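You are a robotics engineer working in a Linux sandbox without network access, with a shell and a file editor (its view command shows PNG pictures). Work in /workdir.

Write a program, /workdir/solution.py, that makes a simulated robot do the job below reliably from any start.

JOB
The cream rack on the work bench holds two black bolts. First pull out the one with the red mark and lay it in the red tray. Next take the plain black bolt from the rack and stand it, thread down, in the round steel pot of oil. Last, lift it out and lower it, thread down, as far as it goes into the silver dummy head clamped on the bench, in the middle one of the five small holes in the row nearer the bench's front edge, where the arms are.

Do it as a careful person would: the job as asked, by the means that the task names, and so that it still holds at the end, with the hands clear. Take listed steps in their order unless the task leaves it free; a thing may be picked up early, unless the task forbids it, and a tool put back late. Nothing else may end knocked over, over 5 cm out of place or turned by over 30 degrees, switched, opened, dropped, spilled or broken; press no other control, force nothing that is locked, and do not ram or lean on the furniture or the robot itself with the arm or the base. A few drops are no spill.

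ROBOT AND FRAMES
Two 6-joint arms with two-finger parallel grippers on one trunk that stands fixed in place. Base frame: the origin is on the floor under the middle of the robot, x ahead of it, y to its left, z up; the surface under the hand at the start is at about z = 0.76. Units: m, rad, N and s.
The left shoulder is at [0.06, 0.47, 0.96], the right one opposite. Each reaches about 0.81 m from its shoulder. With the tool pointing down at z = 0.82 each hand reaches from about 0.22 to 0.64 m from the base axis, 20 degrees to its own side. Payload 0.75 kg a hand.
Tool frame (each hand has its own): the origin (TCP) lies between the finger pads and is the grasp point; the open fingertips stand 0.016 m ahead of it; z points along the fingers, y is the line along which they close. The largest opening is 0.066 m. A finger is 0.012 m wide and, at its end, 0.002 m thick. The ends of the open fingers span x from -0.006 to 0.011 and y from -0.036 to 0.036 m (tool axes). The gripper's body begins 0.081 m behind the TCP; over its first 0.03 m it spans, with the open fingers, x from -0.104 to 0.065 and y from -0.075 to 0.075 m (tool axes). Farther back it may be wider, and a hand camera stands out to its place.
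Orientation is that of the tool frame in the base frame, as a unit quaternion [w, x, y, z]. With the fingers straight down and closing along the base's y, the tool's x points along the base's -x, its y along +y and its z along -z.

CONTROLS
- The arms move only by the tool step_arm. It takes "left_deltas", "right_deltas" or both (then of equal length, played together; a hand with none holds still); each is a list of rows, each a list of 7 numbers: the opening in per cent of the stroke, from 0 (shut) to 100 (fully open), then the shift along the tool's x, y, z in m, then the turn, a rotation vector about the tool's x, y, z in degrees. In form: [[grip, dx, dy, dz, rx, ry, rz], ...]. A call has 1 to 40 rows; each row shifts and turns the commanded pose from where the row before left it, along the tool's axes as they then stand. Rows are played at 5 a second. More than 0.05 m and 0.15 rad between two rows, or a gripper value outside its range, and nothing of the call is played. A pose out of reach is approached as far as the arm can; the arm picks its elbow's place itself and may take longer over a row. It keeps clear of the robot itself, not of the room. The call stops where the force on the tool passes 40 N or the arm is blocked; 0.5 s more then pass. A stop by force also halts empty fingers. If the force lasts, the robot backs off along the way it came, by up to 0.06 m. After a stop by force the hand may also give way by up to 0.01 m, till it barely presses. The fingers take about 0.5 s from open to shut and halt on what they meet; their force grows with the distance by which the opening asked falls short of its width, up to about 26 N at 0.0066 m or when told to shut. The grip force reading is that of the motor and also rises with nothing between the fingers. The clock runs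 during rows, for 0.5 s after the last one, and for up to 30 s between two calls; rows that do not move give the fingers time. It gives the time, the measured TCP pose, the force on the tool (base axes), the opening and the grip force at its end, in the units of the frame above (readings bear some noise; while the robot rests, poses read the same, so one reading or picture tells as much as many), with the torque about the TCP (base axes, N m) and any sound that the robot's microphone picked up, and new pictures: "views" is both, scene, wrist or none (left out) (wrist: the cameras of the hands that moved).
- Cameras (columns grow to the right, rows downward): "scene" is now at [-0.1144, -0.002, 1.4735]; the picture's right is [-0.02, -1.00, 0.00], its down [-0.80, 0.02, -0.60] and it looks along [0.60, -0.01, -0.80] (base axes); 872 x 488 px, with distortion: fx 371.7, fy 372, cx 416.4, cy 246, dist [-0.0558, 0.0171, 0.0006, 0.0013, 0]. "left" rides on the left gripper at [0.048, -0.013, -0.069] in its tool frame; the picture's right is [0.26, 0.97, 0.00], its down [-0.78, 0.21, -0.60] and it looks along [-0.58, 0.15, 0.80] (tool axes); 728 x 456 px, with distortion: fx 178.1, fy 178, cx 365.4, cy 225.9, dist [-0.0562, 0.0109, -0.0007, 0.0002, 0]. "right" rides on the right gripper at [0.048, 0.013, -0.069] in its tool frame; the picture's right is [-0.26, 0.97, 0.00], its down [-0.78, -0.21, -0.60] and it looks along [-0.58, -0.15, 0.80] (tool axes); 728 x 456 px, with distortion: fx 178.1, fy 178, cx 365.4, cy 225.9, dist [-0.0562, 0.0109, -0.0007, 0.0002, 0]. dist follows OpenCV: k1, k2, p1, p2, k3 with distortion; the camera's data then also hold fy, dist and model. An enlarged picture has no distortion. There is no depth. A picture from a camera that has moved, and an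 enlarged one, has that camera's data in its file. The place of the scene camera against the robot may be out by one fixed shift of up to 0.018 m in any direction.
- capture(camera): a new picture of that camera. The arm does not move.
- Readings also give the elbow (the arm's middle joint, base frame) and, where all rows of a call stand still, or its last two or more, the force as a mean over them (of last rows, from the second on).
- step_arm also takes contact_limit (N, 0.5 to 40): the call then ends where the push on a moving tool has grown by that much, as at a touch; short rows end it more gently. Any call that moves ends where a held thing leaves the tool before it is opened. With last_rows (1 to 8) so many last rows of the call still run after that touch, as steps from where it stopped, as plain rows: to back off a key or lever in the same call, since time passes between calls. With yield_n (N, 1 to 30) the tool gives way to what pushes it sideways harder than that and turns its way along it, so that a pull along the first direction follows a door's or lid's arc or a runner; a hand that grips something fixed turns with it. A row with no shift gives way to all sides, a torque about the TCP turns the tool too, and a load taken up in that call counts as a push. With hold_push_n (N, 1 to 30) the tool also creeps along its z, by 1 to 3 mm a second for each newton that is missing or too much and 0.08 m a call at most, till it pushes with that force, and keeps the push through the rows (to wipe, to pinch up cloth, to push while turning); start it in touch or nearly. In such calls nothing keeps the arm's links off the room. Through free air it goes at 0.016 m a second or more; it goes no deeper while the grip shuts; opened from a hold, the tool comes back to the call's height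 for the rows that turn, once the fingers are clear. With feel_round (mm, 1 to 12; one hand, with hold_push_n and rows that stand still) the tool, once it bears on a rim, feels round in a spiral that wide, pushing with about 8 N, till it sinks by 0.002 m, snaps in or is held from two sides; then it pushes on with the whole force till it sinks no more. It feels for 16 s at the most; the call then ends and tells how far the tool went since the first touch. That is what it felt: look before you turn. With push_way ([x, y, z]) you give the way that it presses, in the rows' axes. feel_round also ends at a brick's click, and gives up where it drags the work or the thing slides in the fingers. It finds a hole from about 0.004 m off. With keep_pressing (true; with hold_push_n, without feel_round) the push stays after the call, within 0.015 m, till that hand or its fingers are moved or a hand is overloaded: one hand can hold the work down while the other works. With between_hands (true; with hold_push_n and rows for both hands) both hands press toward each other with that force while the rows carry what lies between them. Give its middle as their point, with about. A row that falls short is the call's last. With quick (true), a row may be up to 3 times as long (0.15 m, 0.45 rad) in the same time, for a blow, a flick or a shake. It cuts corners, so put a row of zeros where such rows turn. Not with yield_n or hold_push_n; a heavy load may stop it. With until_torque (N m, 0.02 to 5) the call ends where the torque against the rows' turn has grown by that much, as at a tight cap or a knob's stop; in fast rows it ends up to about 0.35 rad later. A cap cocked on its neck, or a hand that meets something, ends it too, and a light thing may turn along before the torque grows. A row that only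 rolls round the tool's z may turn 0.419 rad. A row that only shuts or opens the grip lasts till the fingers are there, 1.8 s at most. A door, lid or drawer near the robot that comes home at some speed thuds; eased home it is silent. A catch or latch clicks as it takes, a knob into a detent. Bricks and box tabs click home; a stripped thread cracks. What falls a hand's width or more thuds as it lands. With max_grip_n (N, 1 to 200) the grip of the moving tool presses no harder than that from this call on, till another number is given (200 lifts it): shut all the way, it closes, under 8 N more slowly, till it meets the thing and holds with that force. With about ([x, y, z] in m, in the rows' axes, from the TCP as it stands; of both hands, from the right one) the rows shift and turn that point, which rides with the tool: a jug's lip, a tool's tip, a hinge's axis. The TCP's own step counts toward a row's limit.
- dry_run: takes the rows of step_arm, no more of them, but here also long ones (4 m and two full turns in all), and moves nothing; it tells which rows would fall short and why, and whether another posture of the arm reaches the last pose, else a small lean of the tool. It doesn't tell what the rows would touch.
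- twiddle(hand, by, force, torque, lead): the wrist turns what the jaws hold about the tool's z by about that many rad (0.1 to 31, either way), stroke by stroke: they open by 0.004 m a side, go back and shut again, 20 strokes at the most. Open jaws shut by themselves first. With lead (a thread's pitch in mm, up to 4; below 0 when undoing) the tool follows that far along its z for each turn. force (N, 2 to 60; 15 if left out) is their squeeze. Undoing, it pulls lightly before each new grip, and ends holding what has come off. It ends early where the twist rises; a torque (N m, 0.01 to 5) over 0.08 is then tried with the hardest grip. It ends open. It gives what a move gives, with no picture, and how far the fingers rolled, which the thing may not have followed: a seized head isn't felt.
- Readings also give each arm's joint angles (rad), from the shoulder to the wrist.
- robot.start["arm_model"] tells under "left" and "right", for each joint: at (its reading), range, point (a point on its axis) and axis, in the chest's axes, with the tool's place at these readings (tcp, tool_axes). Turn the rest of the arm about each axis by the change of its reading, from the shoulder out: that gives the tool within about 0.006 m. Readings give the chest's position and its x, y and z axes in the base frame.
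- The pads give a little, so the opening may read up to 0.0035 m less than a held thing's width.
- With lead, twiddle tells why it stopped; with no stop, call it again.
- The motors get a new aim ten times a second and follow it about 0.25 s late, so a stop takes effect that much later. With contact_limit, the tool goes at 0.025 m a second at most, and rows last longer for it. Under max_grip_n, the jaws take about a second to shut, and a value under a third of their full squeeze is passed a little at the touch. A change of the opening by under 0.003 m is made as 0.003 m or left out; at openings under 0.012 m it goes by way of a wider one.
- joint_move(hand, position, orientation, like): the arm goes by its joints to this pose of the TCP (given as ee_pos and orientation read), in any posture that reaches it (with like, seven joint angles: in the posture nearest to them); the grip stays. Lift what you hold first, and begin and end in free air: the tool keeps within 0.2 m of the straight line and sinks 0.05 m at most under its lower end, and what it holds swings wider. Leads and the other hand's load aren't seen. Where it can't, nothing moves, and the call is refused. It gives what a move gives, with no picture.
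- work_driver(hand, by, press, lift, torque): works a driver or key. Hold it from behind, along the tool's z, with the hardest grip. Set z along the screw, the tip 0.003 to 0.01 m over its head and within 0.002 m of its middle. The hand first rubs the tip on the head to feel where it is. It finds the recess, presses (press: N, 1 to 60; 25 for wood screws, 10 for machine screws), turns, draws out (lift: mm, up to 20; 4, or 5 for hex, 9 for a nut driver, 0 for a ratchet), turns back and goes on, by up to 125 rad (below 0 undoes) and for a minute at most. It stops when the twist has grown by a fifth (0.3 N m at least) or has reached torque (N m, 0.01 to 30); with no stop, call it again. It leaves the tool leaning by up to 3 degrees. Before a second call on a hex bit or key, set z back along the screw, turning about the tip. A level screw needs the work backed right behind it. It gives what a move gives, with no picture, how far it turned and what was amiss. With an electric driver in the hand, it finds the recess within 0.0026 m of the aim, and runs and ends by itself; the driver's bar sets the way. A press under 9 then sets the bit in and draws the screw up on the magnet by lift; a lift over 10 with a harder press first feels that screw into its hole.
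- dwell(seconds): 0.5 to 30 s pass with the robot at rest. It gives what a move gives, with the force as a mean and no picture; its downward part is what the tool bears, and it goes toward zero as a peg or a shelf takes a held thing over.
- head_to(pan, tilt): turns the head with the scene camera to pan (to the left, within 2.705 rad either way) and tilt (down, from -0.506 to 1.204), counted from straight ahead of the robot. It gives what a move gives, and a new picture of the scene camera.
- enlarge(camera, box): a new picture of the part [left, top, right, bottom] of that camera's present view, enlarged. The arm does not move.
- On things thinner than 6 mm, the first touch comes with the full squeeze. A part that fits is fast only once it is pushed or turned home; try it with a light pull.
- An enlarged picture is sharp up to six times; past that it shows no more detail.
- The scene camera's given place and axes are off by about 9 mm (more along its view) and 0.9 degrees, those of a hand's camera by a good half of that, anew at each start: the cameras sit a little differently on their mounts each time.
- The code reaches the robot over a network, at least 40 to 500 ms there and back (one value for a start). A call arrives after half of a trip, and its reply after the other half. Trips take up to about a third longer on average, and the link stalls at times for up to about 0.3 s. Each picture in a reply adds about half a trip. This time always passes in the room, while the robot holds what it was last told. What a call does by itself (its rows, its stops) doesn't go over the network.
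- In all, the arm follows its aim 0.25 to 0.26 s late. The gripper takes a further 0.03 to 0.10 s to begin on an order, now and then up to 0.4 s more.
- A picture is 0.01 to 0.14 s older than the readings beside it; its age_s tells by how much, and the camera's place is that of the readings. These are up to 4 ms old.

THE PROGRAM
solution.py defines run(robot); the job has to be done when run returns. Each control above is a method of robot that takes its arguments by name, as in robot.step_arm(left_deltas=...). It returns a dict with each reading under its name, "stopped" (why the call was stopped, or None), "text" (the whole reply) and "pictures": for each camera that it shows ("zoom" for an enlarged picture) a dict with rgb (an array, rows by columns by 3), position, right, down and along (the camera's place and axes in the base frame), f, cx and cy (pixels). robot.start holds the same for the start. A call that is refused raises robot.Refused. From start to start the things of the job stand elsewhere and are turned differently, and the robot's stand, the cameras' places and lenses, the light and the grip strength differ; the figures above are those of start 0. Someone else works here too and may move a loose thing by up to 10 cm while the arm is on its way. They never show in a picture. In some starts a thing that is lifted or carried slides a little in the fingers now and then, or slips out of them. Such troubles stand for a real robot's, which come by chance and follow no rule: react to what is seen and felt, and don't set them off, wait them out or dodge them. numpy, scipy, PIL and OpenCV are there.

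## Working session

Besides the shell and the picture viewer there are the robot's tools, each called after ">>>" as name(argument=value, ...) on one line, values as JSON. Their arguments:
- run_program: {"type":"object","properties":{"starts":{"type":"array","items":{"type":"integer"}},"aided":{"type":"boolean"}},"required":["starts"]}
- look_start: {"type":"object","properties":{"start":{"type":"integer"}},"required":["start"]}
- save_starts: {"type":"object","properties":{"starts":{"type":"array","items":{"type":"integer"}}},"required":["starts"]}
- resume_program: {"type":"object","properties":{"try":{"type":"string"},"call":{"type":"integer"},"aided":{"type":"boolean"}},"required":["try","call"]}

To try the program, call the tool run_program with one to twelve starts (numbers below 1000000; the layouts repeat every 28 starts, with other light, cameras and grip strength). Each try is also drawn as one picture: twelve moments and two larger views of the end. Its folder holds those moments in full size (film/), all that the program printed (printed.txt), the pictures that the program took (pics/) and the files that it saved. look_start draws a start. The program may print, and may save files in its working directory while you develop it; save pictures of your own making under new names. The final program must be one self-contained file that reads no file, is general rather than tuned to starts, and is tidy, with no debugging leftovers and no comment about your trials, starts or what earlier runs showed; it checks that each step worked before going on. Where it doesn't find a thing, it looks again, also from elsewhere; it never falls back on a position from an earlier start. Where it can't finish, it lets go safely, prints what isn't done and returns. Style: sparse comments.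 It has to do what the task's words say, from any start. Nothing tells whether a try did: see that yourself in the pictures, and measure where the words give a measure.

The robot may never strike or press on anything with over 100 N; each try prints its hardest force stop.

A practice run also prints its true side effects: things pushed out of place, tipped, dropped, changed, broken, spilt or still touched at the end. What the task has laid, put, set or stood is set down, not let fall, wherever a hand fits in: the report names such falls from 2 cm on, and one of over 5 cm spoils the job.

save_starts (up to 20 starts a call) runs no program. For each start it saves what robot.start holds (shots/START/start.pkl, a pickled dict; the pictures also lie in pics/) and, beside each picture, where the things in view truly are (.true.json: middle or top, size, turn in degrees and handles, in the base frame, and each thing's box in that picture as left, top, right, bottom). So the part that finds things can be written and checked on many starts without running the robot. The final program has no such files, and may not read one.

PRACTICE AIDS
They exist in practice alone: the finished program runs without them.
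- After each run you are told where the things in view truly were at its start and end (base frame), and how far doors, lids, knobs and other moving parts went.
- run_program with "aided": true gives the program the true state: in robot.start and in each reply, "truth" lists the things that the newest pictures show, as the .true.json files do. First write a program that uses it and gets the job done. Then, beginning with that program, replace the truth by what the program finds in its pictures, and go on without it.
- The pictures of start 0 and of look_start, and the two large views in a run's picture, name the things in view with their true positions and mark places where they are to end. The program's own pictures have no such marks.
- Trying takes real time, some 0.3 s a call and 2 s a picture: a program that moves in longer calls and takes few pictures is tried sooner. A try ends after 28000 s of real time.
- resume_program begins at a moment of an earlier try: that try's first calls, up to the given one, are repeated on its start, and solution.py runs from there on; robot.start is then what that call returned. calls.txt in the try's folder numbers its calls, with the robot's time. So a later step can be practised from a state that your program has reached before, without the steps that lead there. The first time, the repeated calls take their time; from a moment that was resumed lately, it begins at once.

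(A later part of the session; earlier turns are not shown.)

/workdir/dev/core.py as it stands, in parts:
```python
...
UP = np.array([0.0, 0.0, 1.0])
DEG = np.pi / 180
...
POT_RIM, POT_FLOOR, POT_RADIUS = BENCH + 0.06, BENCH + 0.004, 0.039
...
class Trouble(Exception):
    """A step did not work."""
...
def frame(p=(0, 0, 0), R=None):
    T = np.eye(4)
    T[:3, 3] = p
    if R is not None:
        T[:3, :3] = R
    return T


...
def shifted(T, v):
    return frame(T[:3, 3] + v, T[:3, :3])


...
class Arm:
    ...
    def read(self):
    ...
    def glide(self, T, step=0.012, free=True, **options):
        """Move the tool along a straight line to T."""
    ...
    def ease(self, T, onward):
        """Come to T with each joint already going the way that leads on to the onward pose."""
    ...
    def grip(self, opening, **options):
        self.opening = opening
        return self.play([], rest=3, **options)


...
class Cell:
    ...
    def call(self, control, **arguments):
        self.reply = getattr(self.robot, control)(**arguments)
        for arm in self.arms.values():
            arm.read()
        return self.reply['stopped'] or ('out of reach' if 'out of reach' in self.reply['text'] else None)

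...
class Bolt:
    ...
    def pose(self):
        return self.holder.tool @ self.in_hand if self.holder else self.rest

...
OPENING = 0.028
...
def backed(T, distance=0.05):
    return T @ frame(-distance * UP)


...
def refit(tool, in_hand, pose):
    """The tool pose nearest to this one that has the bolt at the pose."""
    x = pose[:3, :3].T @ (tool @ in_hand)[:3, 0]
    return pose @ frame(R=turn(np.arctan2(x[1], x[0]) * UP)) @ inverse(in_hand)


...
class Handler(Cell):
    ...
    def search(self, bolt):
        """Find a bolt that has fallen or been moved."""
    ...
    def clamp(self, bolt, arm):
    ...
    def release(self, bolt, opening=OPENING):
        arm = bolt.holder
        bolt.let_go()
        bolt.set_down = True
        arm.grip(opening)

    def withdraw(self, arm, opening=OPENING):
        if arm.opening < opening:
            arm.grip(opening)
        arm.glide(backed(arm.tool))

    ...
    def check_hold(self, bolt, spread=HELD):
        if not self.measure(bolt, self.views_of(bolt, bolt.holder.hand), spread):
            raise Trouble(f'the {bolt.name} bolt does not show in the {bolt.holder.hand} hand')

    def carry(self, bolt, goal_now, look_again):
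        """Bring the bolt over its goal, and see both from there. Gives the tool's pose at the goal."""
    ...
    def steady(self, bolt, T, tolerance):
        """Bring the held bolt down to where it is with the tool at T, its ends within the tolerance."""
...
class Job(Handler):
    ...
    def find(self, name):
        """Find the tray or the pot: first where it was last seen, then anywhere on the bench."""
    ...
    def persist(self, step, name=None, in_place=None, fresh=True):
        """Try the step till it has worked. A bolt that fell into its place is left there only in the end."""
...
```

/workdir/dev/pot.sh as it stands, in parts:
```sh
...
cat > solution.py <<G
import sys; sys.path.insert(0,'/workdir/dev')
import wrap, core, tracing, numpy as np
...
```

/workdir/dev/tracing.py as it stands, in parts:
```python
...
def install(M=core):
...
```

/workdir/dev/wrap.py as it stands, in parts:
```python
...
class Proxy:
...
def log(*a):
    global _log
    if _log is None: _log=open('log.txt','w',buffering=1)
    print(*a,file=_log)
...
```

>>> run_program(starts=[27,18,10,22], aided=true)

```text
start 27: the program ran to its end; ended at 1400 s after 739 calls; force stops 0; side effects: none; picture: runs/036_start27/film.png
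truly, at the start (base frame, m): red-marked reject bolt middle [0.55, -0.212, 0.837], turned 48.0 degrees; reject tray top [0.39, 0.096, 0.764], turned -2.0 degrees; head bolt middle [0.5, -0.168, 0.837], turned -90.0 degrees; steel oil pot middle [0.291, -0.056, 0.79], turned -56.0 degrees; black run-in button middle [0.515, -0.303, 0.836], slid to -0.0 (shut 0.0, open 0.004); red parts tray middle [0.39, 0.096, 0.78], turned -2.0 degrees; green run-out button middle [0.515, -0.363, 0.836], slid to -0.0 (shut 0.0, open 0.004); bolt rack middle [0.6, -0.19, 0.79], turned -90.0 degrees; main switch middle [0.655, -0.333, 0.844], turned to 90.0 degrees (shut 0.0, open 90.0); dummy head on the bench middle [0.63, 0.133, 0.843], turned -90.0 degrees
truly, at the end (base frame, m): red-marked reject bolt middle [0.395, 0.129, 0.771], turned 77.0 degrees; reject tray top [0.39, 0.096, 0.764], turned -2.0 degrees; head bolt middle [0.29, -0.055, 0.835], turned 49.0 degrees; steel oil pot middle [0.291, -0.056, 0.79], turned -56.0 degrees; red parts tray middle [0.39, 0.096, 0.78], turned -2.0 degrees; probe tool zero button middle [0.518, 0.503, 1.016], slid to -0.0 (shut 0.0, open 0.004); probe tool slide switch middle [0.518, 0.547, 1.016], slid to 0.0 (shut 0.0, open 0.012); black run-in button middle [0.515, -0.303, 0.836], slid to -0.0 (shut 0.0, open 0.004); right seat foot middle [0.52, 0.491, 0.89], slid to -0.0 (shut 0.0, open 0.003); bolt rack middle [0.6, -0.19, 0.79], turned -90.0 degrees; fifth probe middle [0.52, 0.443, 0.845], slid to -0.0 (shut 0.0, open 0.014); multi-probe tool middle [0.531, 0.635, 0.973], turned -90.0 degrees; green run-out button middle [0.515, -0.363, 0.836], slid to -0.0 (shut 0.0, open 0.004); fourth probe middle [0.52, 0.539, 0.845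], slid to -0.0 (shut 0.0, open 0.014); third probe middle [0.52, 0.635, 0.845], slid to -0.0 (shut 0.0, open 0.014); dummy head on the bench middle [0.63, 0.133, 0.843], turned -90.0 degrees
truly, parts that move: black run-in button slides from 0 (shut) to 4 (open) mm: -0 at the start, -0 to -0 on the way, -0 at the end; green run-out button slides from 0 (shut) to 4 (open) mm: -0 at the start, -0 to -0 on the way, -0 at the end; main switch turns from 0 (shut) to 90 (open) degrees: 90 at the start, 90 to 90 on the way, 90 at the end; probe tool zero button slides from 0 (shut) to 4 (open) mm: -0 at the start, -0 to -0 on the way, -0 at the end; probe tool slide switch slides from 0 (shut) to 12 (open) mm: 0 at the start, 0 to 0 on the way, 0 at the end; fourth probe slides from 0 (shut) to 14 (open) mm: -0 at the start, -0 to -0 on the way, -0 at the end; third probe slides from 0 (shut) to 14 (open) mm: -0 at the start, -0 to -0 on the way, -0 at the end; right seat foot slides from 0 (shut) to 3 (open) mm: -0 at the start, -0 to -0 on the way, -0 at the end

start 18: the program ran to its end; ended at 1444 s after 776 calls; force stops 0; side effects: none; picture: runs/036_start18/film.png
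truly, at the start (base frame, m): red-marked reject bolt middle [0.55, -0.262, 0.837], turned 48.0 degrees; reject tray top [0.367, 0.067, 0.764], turned -71.0 degrees; head bolt middle [0.5, -0.218, 0.837], turned -90.0 degrees; steel oil pot middle [0.353, -0.182, 0.79], turned -35.0 degrees; red parts tray middle [0.367, 0.067, 0.78], turned -71.0 degrees; black run-in button middle [0.515, -0.353, 0.836], slid to -0.0 (shut 0.0, open 0.004); green run-out button middle [0.515, -0.413, 0.836], slid to -0.0 (shut 0.0, open 0.004); dummy head on the bench middle [0.63, 0.083, 0.843], turned -90.0 degrees; bolt rack middle [0.6, -0.24, 0.79], turned -90.0 degrees; probe tool zero button middle [0.518, 0.453, 1.016], slid to -0.0 (shut 0.0, open 0.004); main switch middle [0.655, -0.383, 0.844], turned to 90.0 degrees (shut 0.0, open 90.0); right seat foot middle [0.52, 0.441, 0.89], slid to -0.0 (shut 0.0, open 0.003); probe tool slide switch middle [0.518, 0.497, 1.016], slid to 0.0 (shut 0.0, open 0.012)
truly, at the end (base frame, m): red-marked reject bolt middle [0.366, 0.07, 0.771], turned -151.0 degrees; reject tray top [0.367, 0.067, 0.764], turned -71.0 degrees; head bolt middle [0.34, -0.207, 0.814], turned 159.0 degrees; steel oil pot middle [0.349, -0.187, 0.79], turned -32.0 degrees; probe tool zero button middle [0.518, 0.453, 1.016], slid to -0.0 (shut 0.0, open 0.004); probe tool slide switch middle [0.518, 0.497, 1.016], slid to 0.0 (shut 0.0, open 0.012); right seat foot middle [0.52, 0.441, 0.89], slid to -0.0 (shut 0.0, open 0.003); multi-probe tool middle [0.531, 0.585, 0.973], turned -90.0 degrees; fifth probe middle [0.52, 0.393, 0.845], slid to -0.0 (shut 0.0, open 0.014); green run-out button middle [0.515, -0.413, 0.836], slid to -0.0 (shut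 0.0, open 0.004); fourth probe middle [0.52, 0.489, 0.845], slid to -0.0 (shut 0.0, open 0.014); black run-in button middle [0.515, -0.353, 0.836], slid to -0.0 (shut 0.0, open 0.004); third probe middle [0.52, 0.585, 0.845], slid to -0.0 (shut 0.0, open 0.014); second probe middle [0.52, 0.681, 0.845], slid to -0.0 (shut 0.0, open 0.014); main switch middle [0.655, -0.383, 0.844], turned to 90.0 degrees (shut 0.0, open 90.0)
truly, parts that move: black run-in button slides from 0 (shut) to 4 (open) mm: -0 at the start, -0 to -0 on the way, -0 at the end; green run-out button slides from 0 (shut) to 4 (open) mm: -0 at the start, -0 to -0 on the way, -0 at the end; probe tool zero button slides from 0 (shut) to 4 (open) mm: -0 at the start, -0 to -0 on the way, -0 at the end; main switch turns from 0 (shut) to 90 (open) degrees: 90 at the start, 90 to 90 on the way, 90 at the end; right seat foot slides from 0 (shut) to 3 (open) mm: -0 at the start, -0 to -0 on the way, -0 at the end; probe tool slide switch slides from 0 (shut) to 12 (open) mm: 0 at the start, 0 to 0 on the way, 0 at the end; fourth probe slides from 0 (shut) to 14 (open) mm: -0 at the start, -0 to -0 on the way, -0 at the end; third probe slides from 0 (shut) to 14 (open) mm: -0 at the start, -0 to -0 on the way, -0 at the end

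start 10: the program ran to its end; ended at 1375 s after 820 calls; force stops 0; side effects: none; picture: runs/036_start10/film.png
truly, at the start (base frame, m): red-marked reject bolt middle [0.55, -0.312, 0.837], turned 48.0 degrees; reject tray top [0.327, 0.067, 0.764], turned -105.0 degrees; head bolt middle [0.5, -0.268, 0.837], turned -90.0 degrees; steel oil pot middle [0.42, -0.184, 0.79], turned 8.0 degrees; red parts tray middle [0.327, 0.067, 0.78], turned -105.0 degrees; black run-in button middle [0.515, -0.402, 0.836], slid to -0.0 (shut 0.0, open 0.004); green run-out button middle [0.515, -0.462, 0.836], slid to -0.0 (shut 0.0, open 0.004); bolt rack middle [0.6, -0.29, 0.79], turned -90.0 degrees; main switch middle [0.655, -0.432, 0.844], turned to 90.0 degrees (shut 0.0, open 90.0); probe tool zero button middle [0.518, 0.403, 1.016], slid to -0.0 (shut 0.0, open 0.004); dummy head on the bench middle [0.63, 0.033, 0.843], turned -90.0 degrees; right seat foot middle [0.52, 0.391, 0.89], slid to -0.0 (shut 0.0, open 0.003)
truly, at the end (base frame, m): red-marked reject bolt middle [0.327, 0.067, 0.771], turned -175.0 degrees; reject tray top [0.327, 0.067, 0.764], turned -105.0 degrees; head bolt middle [0.422, -0.184, 0.835], turned -61.0 degrees; steel oil pot middle [0.421, -0.182, 0.79], turned 9.0 degrees; probe tool zero button middle [0.518, 0.403, 1.016], slid to -0.0 (shut 0.0, open 0.004); probe tool slide switch middle [0.518, 0.447, 1.016], slid to 0.0 (shut 0.0, open 0.012); bolt rack middle [0.6, -0.29, 0.79], turned -90.0 degrees; green run-out button middle [0.515, -0.462, 0.836], slid to -0.0 (shut 0.0, open 0.004); multi-probe tool middle [0.531, 0.535, 0.973], turned -90.0 degrees; red parts tray middle [0.327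, 0.067, 0.78], turned -105.0 degrees; fourth probe middle [0.52, 0.439, 0.845], slid to -0.0 (shut 0.0, open 0.014); main switch middle [0.655, -0.432, 0.844], turned to 90.0 degrees (shut 0.0, open 90.0); dummy head on the bench middle [0.63, 0.033, 0.843], turned -90.0 degrees; third probe middle [0.52, 0.535, 0.845], slid to -0.0 (shut 0.0, open 0.014); second probe middle [0.52, 0.631, 0.845], slid to -0.0 (shut 0.0, open 0.014); left seat foot middle [0.52, 0.679, 0.89], slid to -0.0 (shut 0.0, open 0.003)
truly, parts that move: black run-in button slides from 0 (shut) to 4 (open) mm: -0 at the start, -0 to -0 on the way, -0 at the end; green run-out button slides from 0 (shut) to 4 (open) mm: -0 at the start, -0 to -0 on the way, -0 at the end; main switch turns from 0 (shut) to 90 (open) degrees: 90 at the start, 90 to 90 on the way, 90 at the end; probe tool zero button slides from 0 (shut) to 4 (open) mm: -0 at the start, -0 to -0 on the way, -0 at the end; right seat foot slides from 0 (shut) to 3 (open) mm: -0 at the start, -0 to -0 on the way, -0 at the end; fourth probe slides from 0 (shut) to 14 (open) mm: -0 at the start, -0 to -0 on the way, -0 at the end; third probe slides from 0 (shut) to 14 (open) mm: -0 at the start, -0 to -0 on the way, -0 at the end; second probe slides from 0 (shut) to 14 (open) mm: -0 at the start, -0 to -0 on the way, -0 at the end

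start 22: the program ran to its end; ended at 1506 s after 943 calls; force stops 0; side effects: none; picture: runs/036_start22/film.png
truly, at the start (base frame, m): red-marked reject bolt middle [0.55, -0.312, 0.837], turned 48.0 degrees; reject tray top [0.33, 0.201, 0.764], turned 156.0 degrees; head bolt middle [0.5, -0.268, 0.837], turned -90.0 degrees; steel oil pot middle [0.394, -0.263, 0.79], turned -162.0 degrees; red parts tray middle [0.33, 0.201, 0.78], turned 156.0 degrees; black run-in button middle [0.515, -0.402, 0.836], slid to -0.0 (shut 0.0, open 0.004); green run-out button middle [0.515, -0.462, 0.836], slid to -0.0 (shut 0.0, open 0.004); dummy head on the bench middle [0.63, 0.033, 0.843], turned -90.0 degrees; fifth probe middle [0.52, 0.343, 0.845], slid to -0.0 (shut 0.0, open 0.014); bolt rack middle [0.6, -0.29, 0.79], turned -90.0 degrees; probe tool zero button middle [0.518, 0.403, 1.016], slid to -0.0 (shut 0.0, open 0.004); right seat foot middle [0.52, 0.391, 0.89], slid to -0.0 (shut 0.0, open 0.003); main switch middle [0.655, -0.432, 0.844], turned to 90.0 degrees (shut 0.0, open 90.0); probe tool slide switch middle [0.518, 0.447, 1.016], slid to 0.0 (shut 0.0, open 0.012)
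truly, at the end (base frame, m): red-marked reject bolt middle [0.329, 0.203, 0.771], turned 68.0 degrees; reject tray top [0.33, 0.201, 0.764], turned 156.0 degrees; head bolt middle [0.394, -0.265, 0.835], turned -133.0 degrees; steel oil pot middle [0.392, -0.262, 0.79], turned -162.0 degrees; black run-in button middle [0.515, -0.402, 0.836], slid to -0.0 (shut 0.0, open 0.004); green run-out button middle [0.515, -0.462, 0.836], slid to -0.0 (shut 0.0, open 0.004); probe tool zero button middle [0.518, 0.403, 1.016], slid to -0.0 (shut 0.0, open 0.004); probe tool slide switch middle [0.518, 0.447, 1.016], slid to 0.0 (shut 0.0, open 0.012); bolt rack middle [0.6, -0.29, 0.79], turned -90.0 degrees; multi-probe tool middle [0.531, 0.535, 0.973], turned -90.0 degrees; right seat foot middle [0.52, 0.391, 0.89], slid to -0.0 (shut 0.0, open 0.003); main switch middle [0.655, -0.432, 0.844], turned to 90.0 degrees (shut 0.0, open 90.0); fourth probe middle [0.52, 0.439, 0.845], slid to -0.0 (shut 0.0, open 0.014); third probe middle [0.52, 0.535, 0.845], slid to -0.0 (shut 0.0, open 0.014); red parts tray middle [0.33, 0.201, 0.78], turned 156.0 degrees; second probe middle [0.52, 0.631, 0.845], slid to -0.0 (shut 0.0, open 0.014)
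truly, parts that move: black run-in button slides from 0 (shut) to 4 (open) mm: -0 at the start, -0 to -0 on the way, -0 at the end; green run-out button slides from 0 (shut) to 4 (open) mm: -0 at the start, -0 to -0 on the way, -0 at the end; fifth probe slides from 0 (shut) to 14 (open) mm: -0 at the start, -0 to -0 on the way, -0 at the end; probe tool zero button slides from 0 (shut) to 4 (open) mm: -0 at the start, -0 to -0 on the way, -0 at the end; right seat foot slides from 0 (shut) to 3 (open) mm: -0 at the start, -0 to -0 on the way, -0 at the end; main switch turns from 0 (shut) to 90 (open) degrees: 90 at the start, 90 to 90 on the way, 90 at the end; probe tool slide switch slides from 0 (shut) to 12 (open) mm: 0 at the start, 0 to 0 on the way, 0 at the end; fourth probe slides from 0 (shut) to 14 (open) mm: -0 at the start, -0 to -0 on the way, -0 at the end
```

```bash
cd /workdir; cat > tmp/potlog.py <<'E'
import re,sys,collections
C=collections.Counter()
for run in sys.argv[1:]:
    L=open(f'/workdir/runs/{run}/log.txt').read().split('\n'); print(run,collections.Counter(l[8:] for l in L if l.startswith('TROUBLE')))
    for i,l in enumerate(L):
        if l.startswith('CAGE'):
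            pre,gl=L[i-2],L[i-1]
            def tr(s):
                t=re.search(r'truth\(#\d+\) \[(.*?)\] tilt (\d+)',s); return ('%s t%s'%(' '.join(t[1].replace('.','').split()),t[2]),int(t[2])) if t else ('-',0)
            def est(s): return ' '.join(re.search(r'tilt (\S+ \[.*?\])',s)[1].split())
            g=re.search(r'grip h (\S+) slant (\S+) ahead (\S+)',pre)
            nxt=next((x for x in L[i+2:] if 'measure' in x and 'plain' in x),'')
            bad=tr(nxt)[1]>3; C[l,bad]+=1; C['pre tilt',tr(pre)[1],bad]+=1
            if bad: print(gl.split()[0],gl.split()[2][0],l,g.groups() if g else '', 'pre',est(pre),tr(pre)[0],'| miss',' '.join(re.search(r'miss (.*?)tip',gl)[1].split()),'F',gl.split('F')[1],'|',tr(nxt)[0],nxt.split()[2])
print(sorted(C.items(),key=str))
E
python tmp/potlog.py 036_start27 036_start18 036_start10 036_start22
```

```text
036_start27 Counter()
036_start18 Counter({'the plain bolt does not show where it was let go': 4})
#155 r CAGE 0.017 ('96.8', '35.1', '1.2') pre 0.3 [0.2 0.2] 353 -184 847 t0 | miss [-0.9 0.2 0.7] [-0.3 0.3 -0.1] F  [-1. -2.  7.]  | 343 -203 813 t49 False
#503 r CAGE 0.028 ('96.9', '35.4', '2.2') pre 0.9 [-0.5 -0.7] 350 -184 848 t0 | miss [0.3 0.4 2.1] [ 0.4 -0.2 -0.1] F  [-8. -6.  9.]  | 343 -203 813 t49 False
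#583 r CAGE 0.028 ('99.0', '34.4', '1.5') pre 0.3 [-0. -0.3] 349 -184 847 t1 | miss [-0. -0.3 -0.7] [-0. 0.3 -0.3] F  [-4. -3.  7.]  | 344 -205 813 t49 False
#753 r CAGE 0.017 ('97.2', '34.4', '1.3') pre 0.1 [0. 0.1] 348 -187 847 t1 | miss [0.4 0.3 1.7] [ 0.2 0.1 -0.2] F  [-7. -4.  7.]  | 340 -207 814 t49 False
036_start10 Counter({'the plain bolt does not show where it was let go': 3, 'the plain bolt has moved by 0.009 m': 1, 'the plain bolt slipped out of the right hand': 1})
#193 r CAGE 0.028 ('97.0', '35.0', '0.6') pre 0.1 [ 0.1 -0. ] 417 -187 847 t0 | miss [ 1.4 -0.7 0.6] [ 0. -0.2 -0.2] F  [3. 2. 6.]  | 409 -203 813 t49 False
#342 r CAGE 0.017 ('97.0', '34.8', '0.6') pre 0.5 [-0.4 0.3] 417 -188 847 t0 | miss [ 0.3 -0.3 1.2] [-0. 0.1 -0.2] F  [-5. -5.  6.]  | 409 -202 813 t49 False
#582 r CAGE 0.017 ('96.0', '35.2', '0.9') pre 0.1 [ 0. -0.1] 418 -186 848 t0 | miss [0.2 0.4 1.4] [ 0.4 0.1 -0.2] F  [-9. -5.  7.]  | 409 -199 814 t49 False
036_start22 Counter({'the plain bolt does not show where it was let go': 2, 'the plain bolt slipped out of the right hand': 1, 'the plain bolt is not where it was': 1})
#567 r CAGE 0.028 ('95.1', '35.1', '1.2') pre 0.3 [-0.2 0.1] 391 -267 846 t0 | miss [0.6 1.7 3.3] [ 0.5 -0.2 0.3] F  [-11.  -0.  10.]  | 380 -278 814 t49 False
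#643 r CAGE 0.028 ('94.5', '35.0', '2.2') pre 0.5 [-0.2 -0.4] 392 -266 847 t0 | miss [0.6 1.3 2.1] [ 0.4 -0.3 0.1] F  [ 4. -1.  5.]  | 380 -279 814 t49 False
#838 r CAGE 0.028 ('122.9', '20.7', '11.4') pre 0.1 [0.1 0.1] 391 -266 844 t0 | miss [-0. 1.7 2.1] [ 0.3 -0.2 0.3] F  [-11.  -1.  10.]  | 390 -227 824 t76 True
[(('CAGE 0.017', False), 35), (('CAGE 0.017', True), 4), (('CAGE 0.028', False), 34), (('CAGE 0.028', True), 6), (('pre tilt', 0, False), 40), (('pre tilt', 0, True), 8), (('pre tilt', 1, False), 27), (('pre tilt', 1, True), 2), (('pre tilt', 2, False), 2)]
```

```bash
cd /workdir; for r in 27 18 10 22; do echo start $r; grep -E ' seize ' runs/036_start$r/log.txt | awk '{print $3,$7,$9,int($11/10)*10}' | sort | uniq -c | sort -rn | head -4; python - <<E
import re
L=open('runs/036_start$r/log.txt').read().split('\n'); out=[]
for i,l in enumerate(L):
    if ' seized ' in l:
        n=next((x for x in L[i+1:] if 'measure' in x),'')
        a,b=[re.search(r'grip h (\S+) slant (\S+)',x) for x in (l,n)]
        if a and b: out.append('%d/%d'%(round(float(b[1])-float(a[1])),round(float(b[2])-float(a[2]))))
print(' '.join(out))
E
done; grep -B12 -A3 'slipped out' runs/036_start10/log.txt | cut -c1-190;  grep -B6 -A1 'slipped out' runs/036_start22/log.txt | cut -c1-190
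```

```text
start 27
     15 right 96.1 35.0 140
      2 right 96.1 35.0 150
      2 right 96.1 35.0 130
      1 right 96.1 35.0 60
1/2 1/-1 2/0 2/-1 1/1 4/-1 2/0 -1/1 0/0 1/-1 2/-2 1/0 1/0 1/0 3/1 1/0 2/1 2/1 3/0 0/1 2/0
start 18
     14 right 96.1 35.0 60
      3 right 96.1 35.0 70
      2 right 110.3 35.0 160
      1 right 110.3 35.0 70
2/0 1/0 1/0 0/0 1/-1 1/0 0/0 1/0 2/0 2/-1 0/0 4/0 2/0 1/0 0/0 0/0 0/0 1/0 1/1 0/0 0/0
start 10
     12 right 96.1 35.0 50
      4 right 96.1 35.0 60
      3 right 110.3 35.0 -20
      1 right 110.3 35.0 70
3/0 2/0 18/-4 0/0 6/-2 0/0 1/0 1/-1 0/0 4/-3 23/-9 0/0 0/0 0/3 0/0 1/0 0/0 1/0 0/0 28/-11
start 22
     11 right 96.1 35.0 50
      6 right 96.1 35.0 60
      2 right 110.3 35.0 130
      1 right 96.1 35.0 140
2/-2 0/7 26/-6 30/-11 0/0 0/0 0/1 0/0 0/0 0/0 1/0 21/-8 28/-14 0/0 0/0 1/1 0/0 4/0 0/2 0/0 28/-14 4/0
#427 measure True [20.5 42. ] plain centre [ 415.7 -187.5  834.7] tilt 0.2 [-0.1  0.1] truth(#427) [ 421. -188.  835.] tilt 0
#427 == stand_in_pot t 767.2
#427 == pick_up t 767.2
#427 seize right cost 1.8 h 96.1 slant 35.0 az 59.9 [ 27.  17. 130. -58. -32.  33.]
#428   grip right 0.028 -> 0.0279
#430   travel right [ 22.   8. 137. -68. -34.  43.] [ 395. -224.  890.]
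#433 measure True [20.2 42. ] plain centre [ 415.7 -187.4  834.7] tilt 0.2 [-0.1  0.2] truth(#433) [ 421. -188.  835.] tilt 0
#434    ease right [ 399.2 -217.7  886.5] miss [ 0.8 -0.7  3.6] [ 0.5 -0.5  0. ]  F [-10.  -6.   3.] 
#435    glide right [ 414.5 -187.6  861.2] miss [-0.3  1.2  1.3] [-0.  -0.3 -0.2]  F [-10.  -7.   4.] 
#436   grip right 0 -> 0.009
#436 seized plain centre [ 414.9 -187.   834.7] tilt 0.2 [-0.1  0.2] grip h 97.5 slant 34.9 ahead 0.2 y -0.0
STOP #437 step_arm stopped in row 6 (right hand): the held thing left the tool; the commanded pose is now the measured one
TROUBLE the plain bolt slipped out of the right hand
#440   travel right [ 12. -29. 110.  -0.  89.   0.] [ 286. -422. 1097.]
#441 found tray [322.2  67. ] 74.4 [(433, [0.327, 0.067, 0.78], -105.0)]
#442 found pot [ 414.  -184.3] 0.0 [(442, [0.421, -0.182, 0.79], 9.0)]
#671 measure True [20.8 43. ] plain centre [ 380.3 -276.7  813.6] tilt 49.2 [-24.6 -35.8] truth(#671) [ 380. -279.  814.] tilt 49
#672    ease right [ 385.6 -318.8  873.6] miss [ 1.  -0.8  1.2] [-0.2 -0.3 -0.3]  F [ 6. -0.  6.] 
#673    glide right [ 366.  -301.8  841. ] miss [-0.3 -0.3  0.1] [ 0.1 -0.2  0.2]  F [ 4. -0.  6.] 
#674   grip right 0 -> 0.0087
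#674 seized plain centre [ 380.3 -276.7  813.6] tilt 49.3 [-24.6 -35.8] grip h 110.5 slant 35.0 ahead 2.1 y 0.0
STOP #675 step_arm stopped in row 11 (right hand): the held thing left the tool; the commanded pose is now the measured one
TROUBLE the plain bolt slipped out of the right hand
#678   travel right [ 12. -30. 111.   0.  89.   0.] [ 288. -417. 1101.]
```

```bash
cd /workdir; cat > dev/potx.py <<'E'
import sys; sys.path.insert(0,'/workdir/dev')
import wrap, core, tracing, numpy as np
from core import *
class J(core.Job):
    def tilt(s,tag,arm):
        t=next((x for x in s.robot.capture(camera=arm.hand)['truth'] if x['name']=='head bolt'),None)
        s.line.append('%s %s t%s'%(tag,(np.array(t['centre'])*1000).round().astype(int).tolist(),t['tilt']) if t else tag+' ?')
        return t['tilt'] if t else 99
    def cycles(s,variant,count):
        bolt=s.bolts['plain']
        T=s.carry(bolt,s.pot_goal,lambda:s.find('pot')); arm=bolt.holder
        upright=frame((*s.pot[:2,3],POT_FLOOR-0.002))
        arm.glide(shifted(T,0.025*UP),step=0.008)
        while s.k<count:
            s.steady(bolt,shifted(T,0.012*UP),0.0012)
            s.check_hold(bolt,s.DIPPED); T=refit(T,bolt.in_hand,upright)
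            if bolt.lean>1.2*DEG: continue
            arm.glide(T,step=0.003,free=False)
            s.k+=1; s.line=[]; hand=bolt.in_hand
            s.tilt('down',arm)
            last=variant(s,bolt,arm)
            bolt.rest=frame((*bolt.pose[:2,3],POT_FLOOR))
            wrap.log('CYCLE #%d'%s.robot.n,'FELL' if last>3 else 'ok',' | '.join(s.line))
            if last>3: bolt.lost=True; raise Trouble('fell')
            arm.grip(OPENING); G=refit(T,hand,bolt.rest)
            arm.ease(backed(G,0.04),backed(G,0.03)); arm.glide(G); s.clamp(bolt,arm)
            arm.glide(shifted(arm.tool,0.025*UP),step=0.008)
            T=refit(T,bolt.in_hand,upright)
def go(robot,variant,count):
    tracing.install(); core.print=lambda *a:None
    job=J(wrap.Proxy(robot)); job.k=0
    job.persist(job.prepare)
    job.persist(job.lay_in_tray,'red-marked',job.in_tray)
    for _ in range(3):
        if job.persist(lambda:job.cycles(variant,count),'plain',lambda b:False,job.k==0): break
E
cat > solution.py <<'E'
import sys; sys.path.insert(0,'/workdir/dev')
import potx
def variant(s,bolt,arm):
    s.release(bolt,0.017); s.tilt('cage',arm)
    s.call('dwell',seconds=1.5); s.tilt('dwell',arm)
    arm.grip(0.028); s.tilt('open',arm)
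    s.withdraw(arm); return s.tilt('away',arm)
def run(robot): potx.go(robot,variant,30)
E
```

```text
(no output)
```

>>> run_program(starts=[18], aided=true)

```text
start 18: the program ran to its end; ended at 1157 s after 717 calls; force stops 0; side effects: bolt is still touched; picture: runs/037_start18/film.png
truly, at the start (base frame, m): red-marked reject bolt middle [0.55, -0.262, 0.837], turned 48.0 degrees; reject tray top [0.367, 0.067, 0.764], turned -71.0 degrees; head bolt middle [0.5, -0.218, 0.837], turned -90.0 degrees; steel oil pot middle [0.353, -0.182, 0.79], turned -35.0 degrees; red parts tray middle [0.367, 0.067, 0.78], turned -71.0 degrees; black run-in button middle [0.515, -0.353, 0.836], slid to -0.0 (shut 0.0, open 0.004); green run-out button middle [0.515, -0.413, 0.836], slid to -0.0 (shut 0.0, open 0.004); dummy head on the bench middle [0.63, 0.083, 0.843], turned -90.0 degrees; bolt rack middle [0.6, -0.24, 0.79], turned -90.0 degrees; probe tool zero button middle [0.518, 0.453, 1.016], slid to -0.0 (shut 0.0, open 0.004); main switch middle [0.655, -0.383, 0.844], turned to 90.0 degrees (shut 0.0, open 90.0); right seat foot middle [0.52, 0.441, 0.89], slid to -0.0 (shut 0.0, open 0.003); probe tool slide switch middle [0.518, 0.497, 1.016], slid to 0.0 (shut 0.0, open 0.012)
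truly, at the end (base frame, m): red-marked reject bolt middle [0.365, 0.068, 0.771], turned -154.0 degrees; reject tray top [0.367, 0.067, 0.764], turned -71.0 degrees; head bolt middle [0.356, -0.182, 0.862], turned -83.0 degrees; steel oil pot middle [0.353, -0.181, 0.79], turned -35.0 degrees; black run-in button middle [0.515, -0.353, 0.836], slid to -0.0 (shut 0.0, open 0.004); probe tool zero button middle [0.518, 0.453, 1.016], slid to -0.0 (shut 0.0, open 0.004); probe tool slide switch middle [0.518, 0.497, 1.016], slid to 0.0 (shut 0.0, open 0.012); bolt rack middle [0.6, -0.24, 0.79], turned -90.0 degrees; green run-out button middle [0.515, -0.413, 0.836], slid to -0.0 (shut 0.0, open 0.004); red parts tray middle [0.367, 0.067, 0.78], turned -71.0 degrees; right seat foot middle [0.52, 0.441, 0.89], slid to -0.0 (shut 0.0, open 0.003); multi-probe tool middle [0.531, 0.585, 0.973], turned -90.0 degrees; fifth probe middle [0.52, 0.393, 0.845], slid to -0.0 (shut 0.0, open 0.014); fourth probe middle [0.52, 0.489, 0.845], slid to -0.0 (shut 0.0, open 0.014); main switch middle [0.655, -0.383, 0.844], turned to 90.0 degrees (shut 0.0, open 90.0); third probe middle [0.52, 0.585, 0.845], slid to -0.0 (shut 0.0, open 0.014)
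truly, parts that move: black run-in button slides from 0 (shut) to 4 (open) mm: -0 at the start, -0 to -0 on the way, -0 at the end; green run-out button slides from 0 (shut) to 4 (open) mm: -0 at the start, -0 to -0 on the way, -0 at the end; probe tool zero button slides from 0 (shut) to 4 (open) mm: -0 at the start, -0 to -0 on the way, -0 at the end; main switch turns from 0 (shut) to 90 (open) degrees: 90 at the start, 90 to 90 on the way, 90 at the end; right seat foot slides from 0 (shut) to 3 (open) mm: -0 at the start, -0 to -0 on the way, -0 at the end; probe tool slide switch slides from 0 (shut) to 12 (open) mm: 0 at the start, 0 to 0 on the way, 0 at the end; fourth probe slides from 0 (shut) to 14 (open) mm: -0 at the start, -0 to -0 on the way, -0 at the end; third probe slides from 0 (shut) to 14 (open) mm: -0 at the start, -0 to -0 on the way, -0 at the end
```

```bash
cd /workdir; grep CYCLE runs/037_start18/log.txt | sed 's/\[35/[5/g; s/\[34/[4/g; s/, -18/ 8/g; s/, 835//g'
```

```text
CYCLE #133 ok down [53 83] t0 | cage [53 82] t0 | dwell [53 82] t0 | open [53 82] t0 | away [53 82] t0
CYCLE #153 ok down [54 84] t1 | cage [55 83] t0 | dwell [55 83] t0 | open [55 83] t0 | away [55 83] t0
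CYCLE #173 ok down [53 83] t0 | cage [54 84] t0 | dwell [54 84] t0 | open [54 84] t0 | away [54 84] t0
CYCLE #197 ok down [52 83] t1 | cage [53 83] t0 | dwell [53 83] t0 | open [53 83] t0 | away [53 83] t0
CYCLE #216 ok down [55 83] t1 | cage [56 83] t0 | dwell [56 83] t0 | open [56 83] t0 | away [56 83] t0
CYCLE #235 ok down [53 83] t1 | cage [54 82] t0 | dwell [54 82] t0 | open [54 82] t0 | away [54 82] t0
CYCLE #254 ok down [53 84] t1 | cage [55 83] t0 | dwell [55 83] t0 | open [55 83] t0 | away [55 83] t0
CYCLE #274 ok down [55 83] t1 | cage [56 83] t0 | dwell [56 83] t0 | open [56 83] t0 | away [56 83] t0
CYCLE #294 ok down [53 83] t0 | cage [53 83] t0 | dwell [54 83] t0 | open [54 83] t0 | away [54 83] t0
CYCLE #314 ok down [53 83] t0 | cage [53 83] t0 | dwell [53 83] t0 | open [53 83] t0 | away [53 83] t0
CYCLE #333 ok down [54 83] t0 | cage [54 83] t0 | dwell [54 83] t0 | open [54 83] t0 | away [54 83] t0
CYCLE #353 ok down [53 83] t1 | cage [54 83] t0 | dwell [54 83] t0 | open [54 83] t0 | away [54 83] t0
CYCLE #373 ok down [54 83] t1 | cage [55 84] t0 | dwell [55 84] t0 | open [55 84] t0 | away [55 84] t0
CYCLE #396 ok down [54 82] t0 | cage [54 83] t0 | dwell [54 83] t0 | open [54 83] t0 | away [54 83] t0
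CYCLE #416 ok down [53 83] t1 | cage [52 83] t0 | dwell [52 83] t0 | open [52 83] t0 | away [52 83] t0
CYCLE #436 ok down [54 84] t1 | cage [54 83] t0 | dwell [54 83] t0 | open [54 83] t0 | away [54 83] t0
CYCLE #456 ok down [53 83] t1 | cage [54 83] t0 | dwell [54 83] t0 | open [54 83] t0 | away [54 83] t0
CYCLE #476 ok down [55 83] t1 | cage [56 83] t0 | dwell [56 83] t0 | open [56 83] t0 | away [56 83] t0
CYCLE #496 ok down [53 82] t0 | cage [53 82] t0 | dwell [52 82] t0 | open [52 82] t0 | away [52 82] t0
CYCLE #516 ok down [53 84] t0 | cage [54 84] t0 | dwell [54 84] t0 | open [54 84] t0 | away [54 84] t0
CYCLE #536 ok down [53 83] t1 | cage [54 83] t0 | dwell [54 83] t0 | open [54 83] t0 | away [54 83] t0
CYCLE #556 ok down [52 83] t1 | cage [52 83] t0 | dwell [52 83] t0 | open [52 83] t0 | away [52 83] t0
CYCLE #575 ok down [54 84] t1 | cage [55 84] t0 | dwell [55 84] t0 | open [55 84] t0 | away [55 84] t0
CYCLE #595 ok down [52 84] t0 | cage [53 84] t0 | dwell [53 84] t0 | open [53 84] t0 | away [53 84] t0
CYCLE #614 ok down [52 84] t0 | cage [53 84] t0 | dwell [53 84] t0 | open [53 84] t0 | away [53 84] t0
CYCLE #635 ok down [55 84] t1 | cage [55 85] t0 | dwell [55 85] t0 | open [55 85] t0 | away [55 85] t0
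CYCLE #654 ok down [53 83] t0 | cage [53 83] t0 | dwell [53 83] t0 | open [53 83] t0 | away [53 83] t0
CYCLE #674 ok down [52 82] t1 | cage [52 83] t0 | dwell [52 83] t0 | open [52 83] t0 | away [52 83] t0
CYCLE #693 ok down [53 83] t1 | cage [54 83] t0 | dwell [54 83] t0 | open [54 83] t0 | away [54 83] t0
CYCLE #712 ok down [54 83] t0 | cage [54 83] t0 | dwell [54 83] t0 | open [54 83] t0 | away [54 83] t0
```

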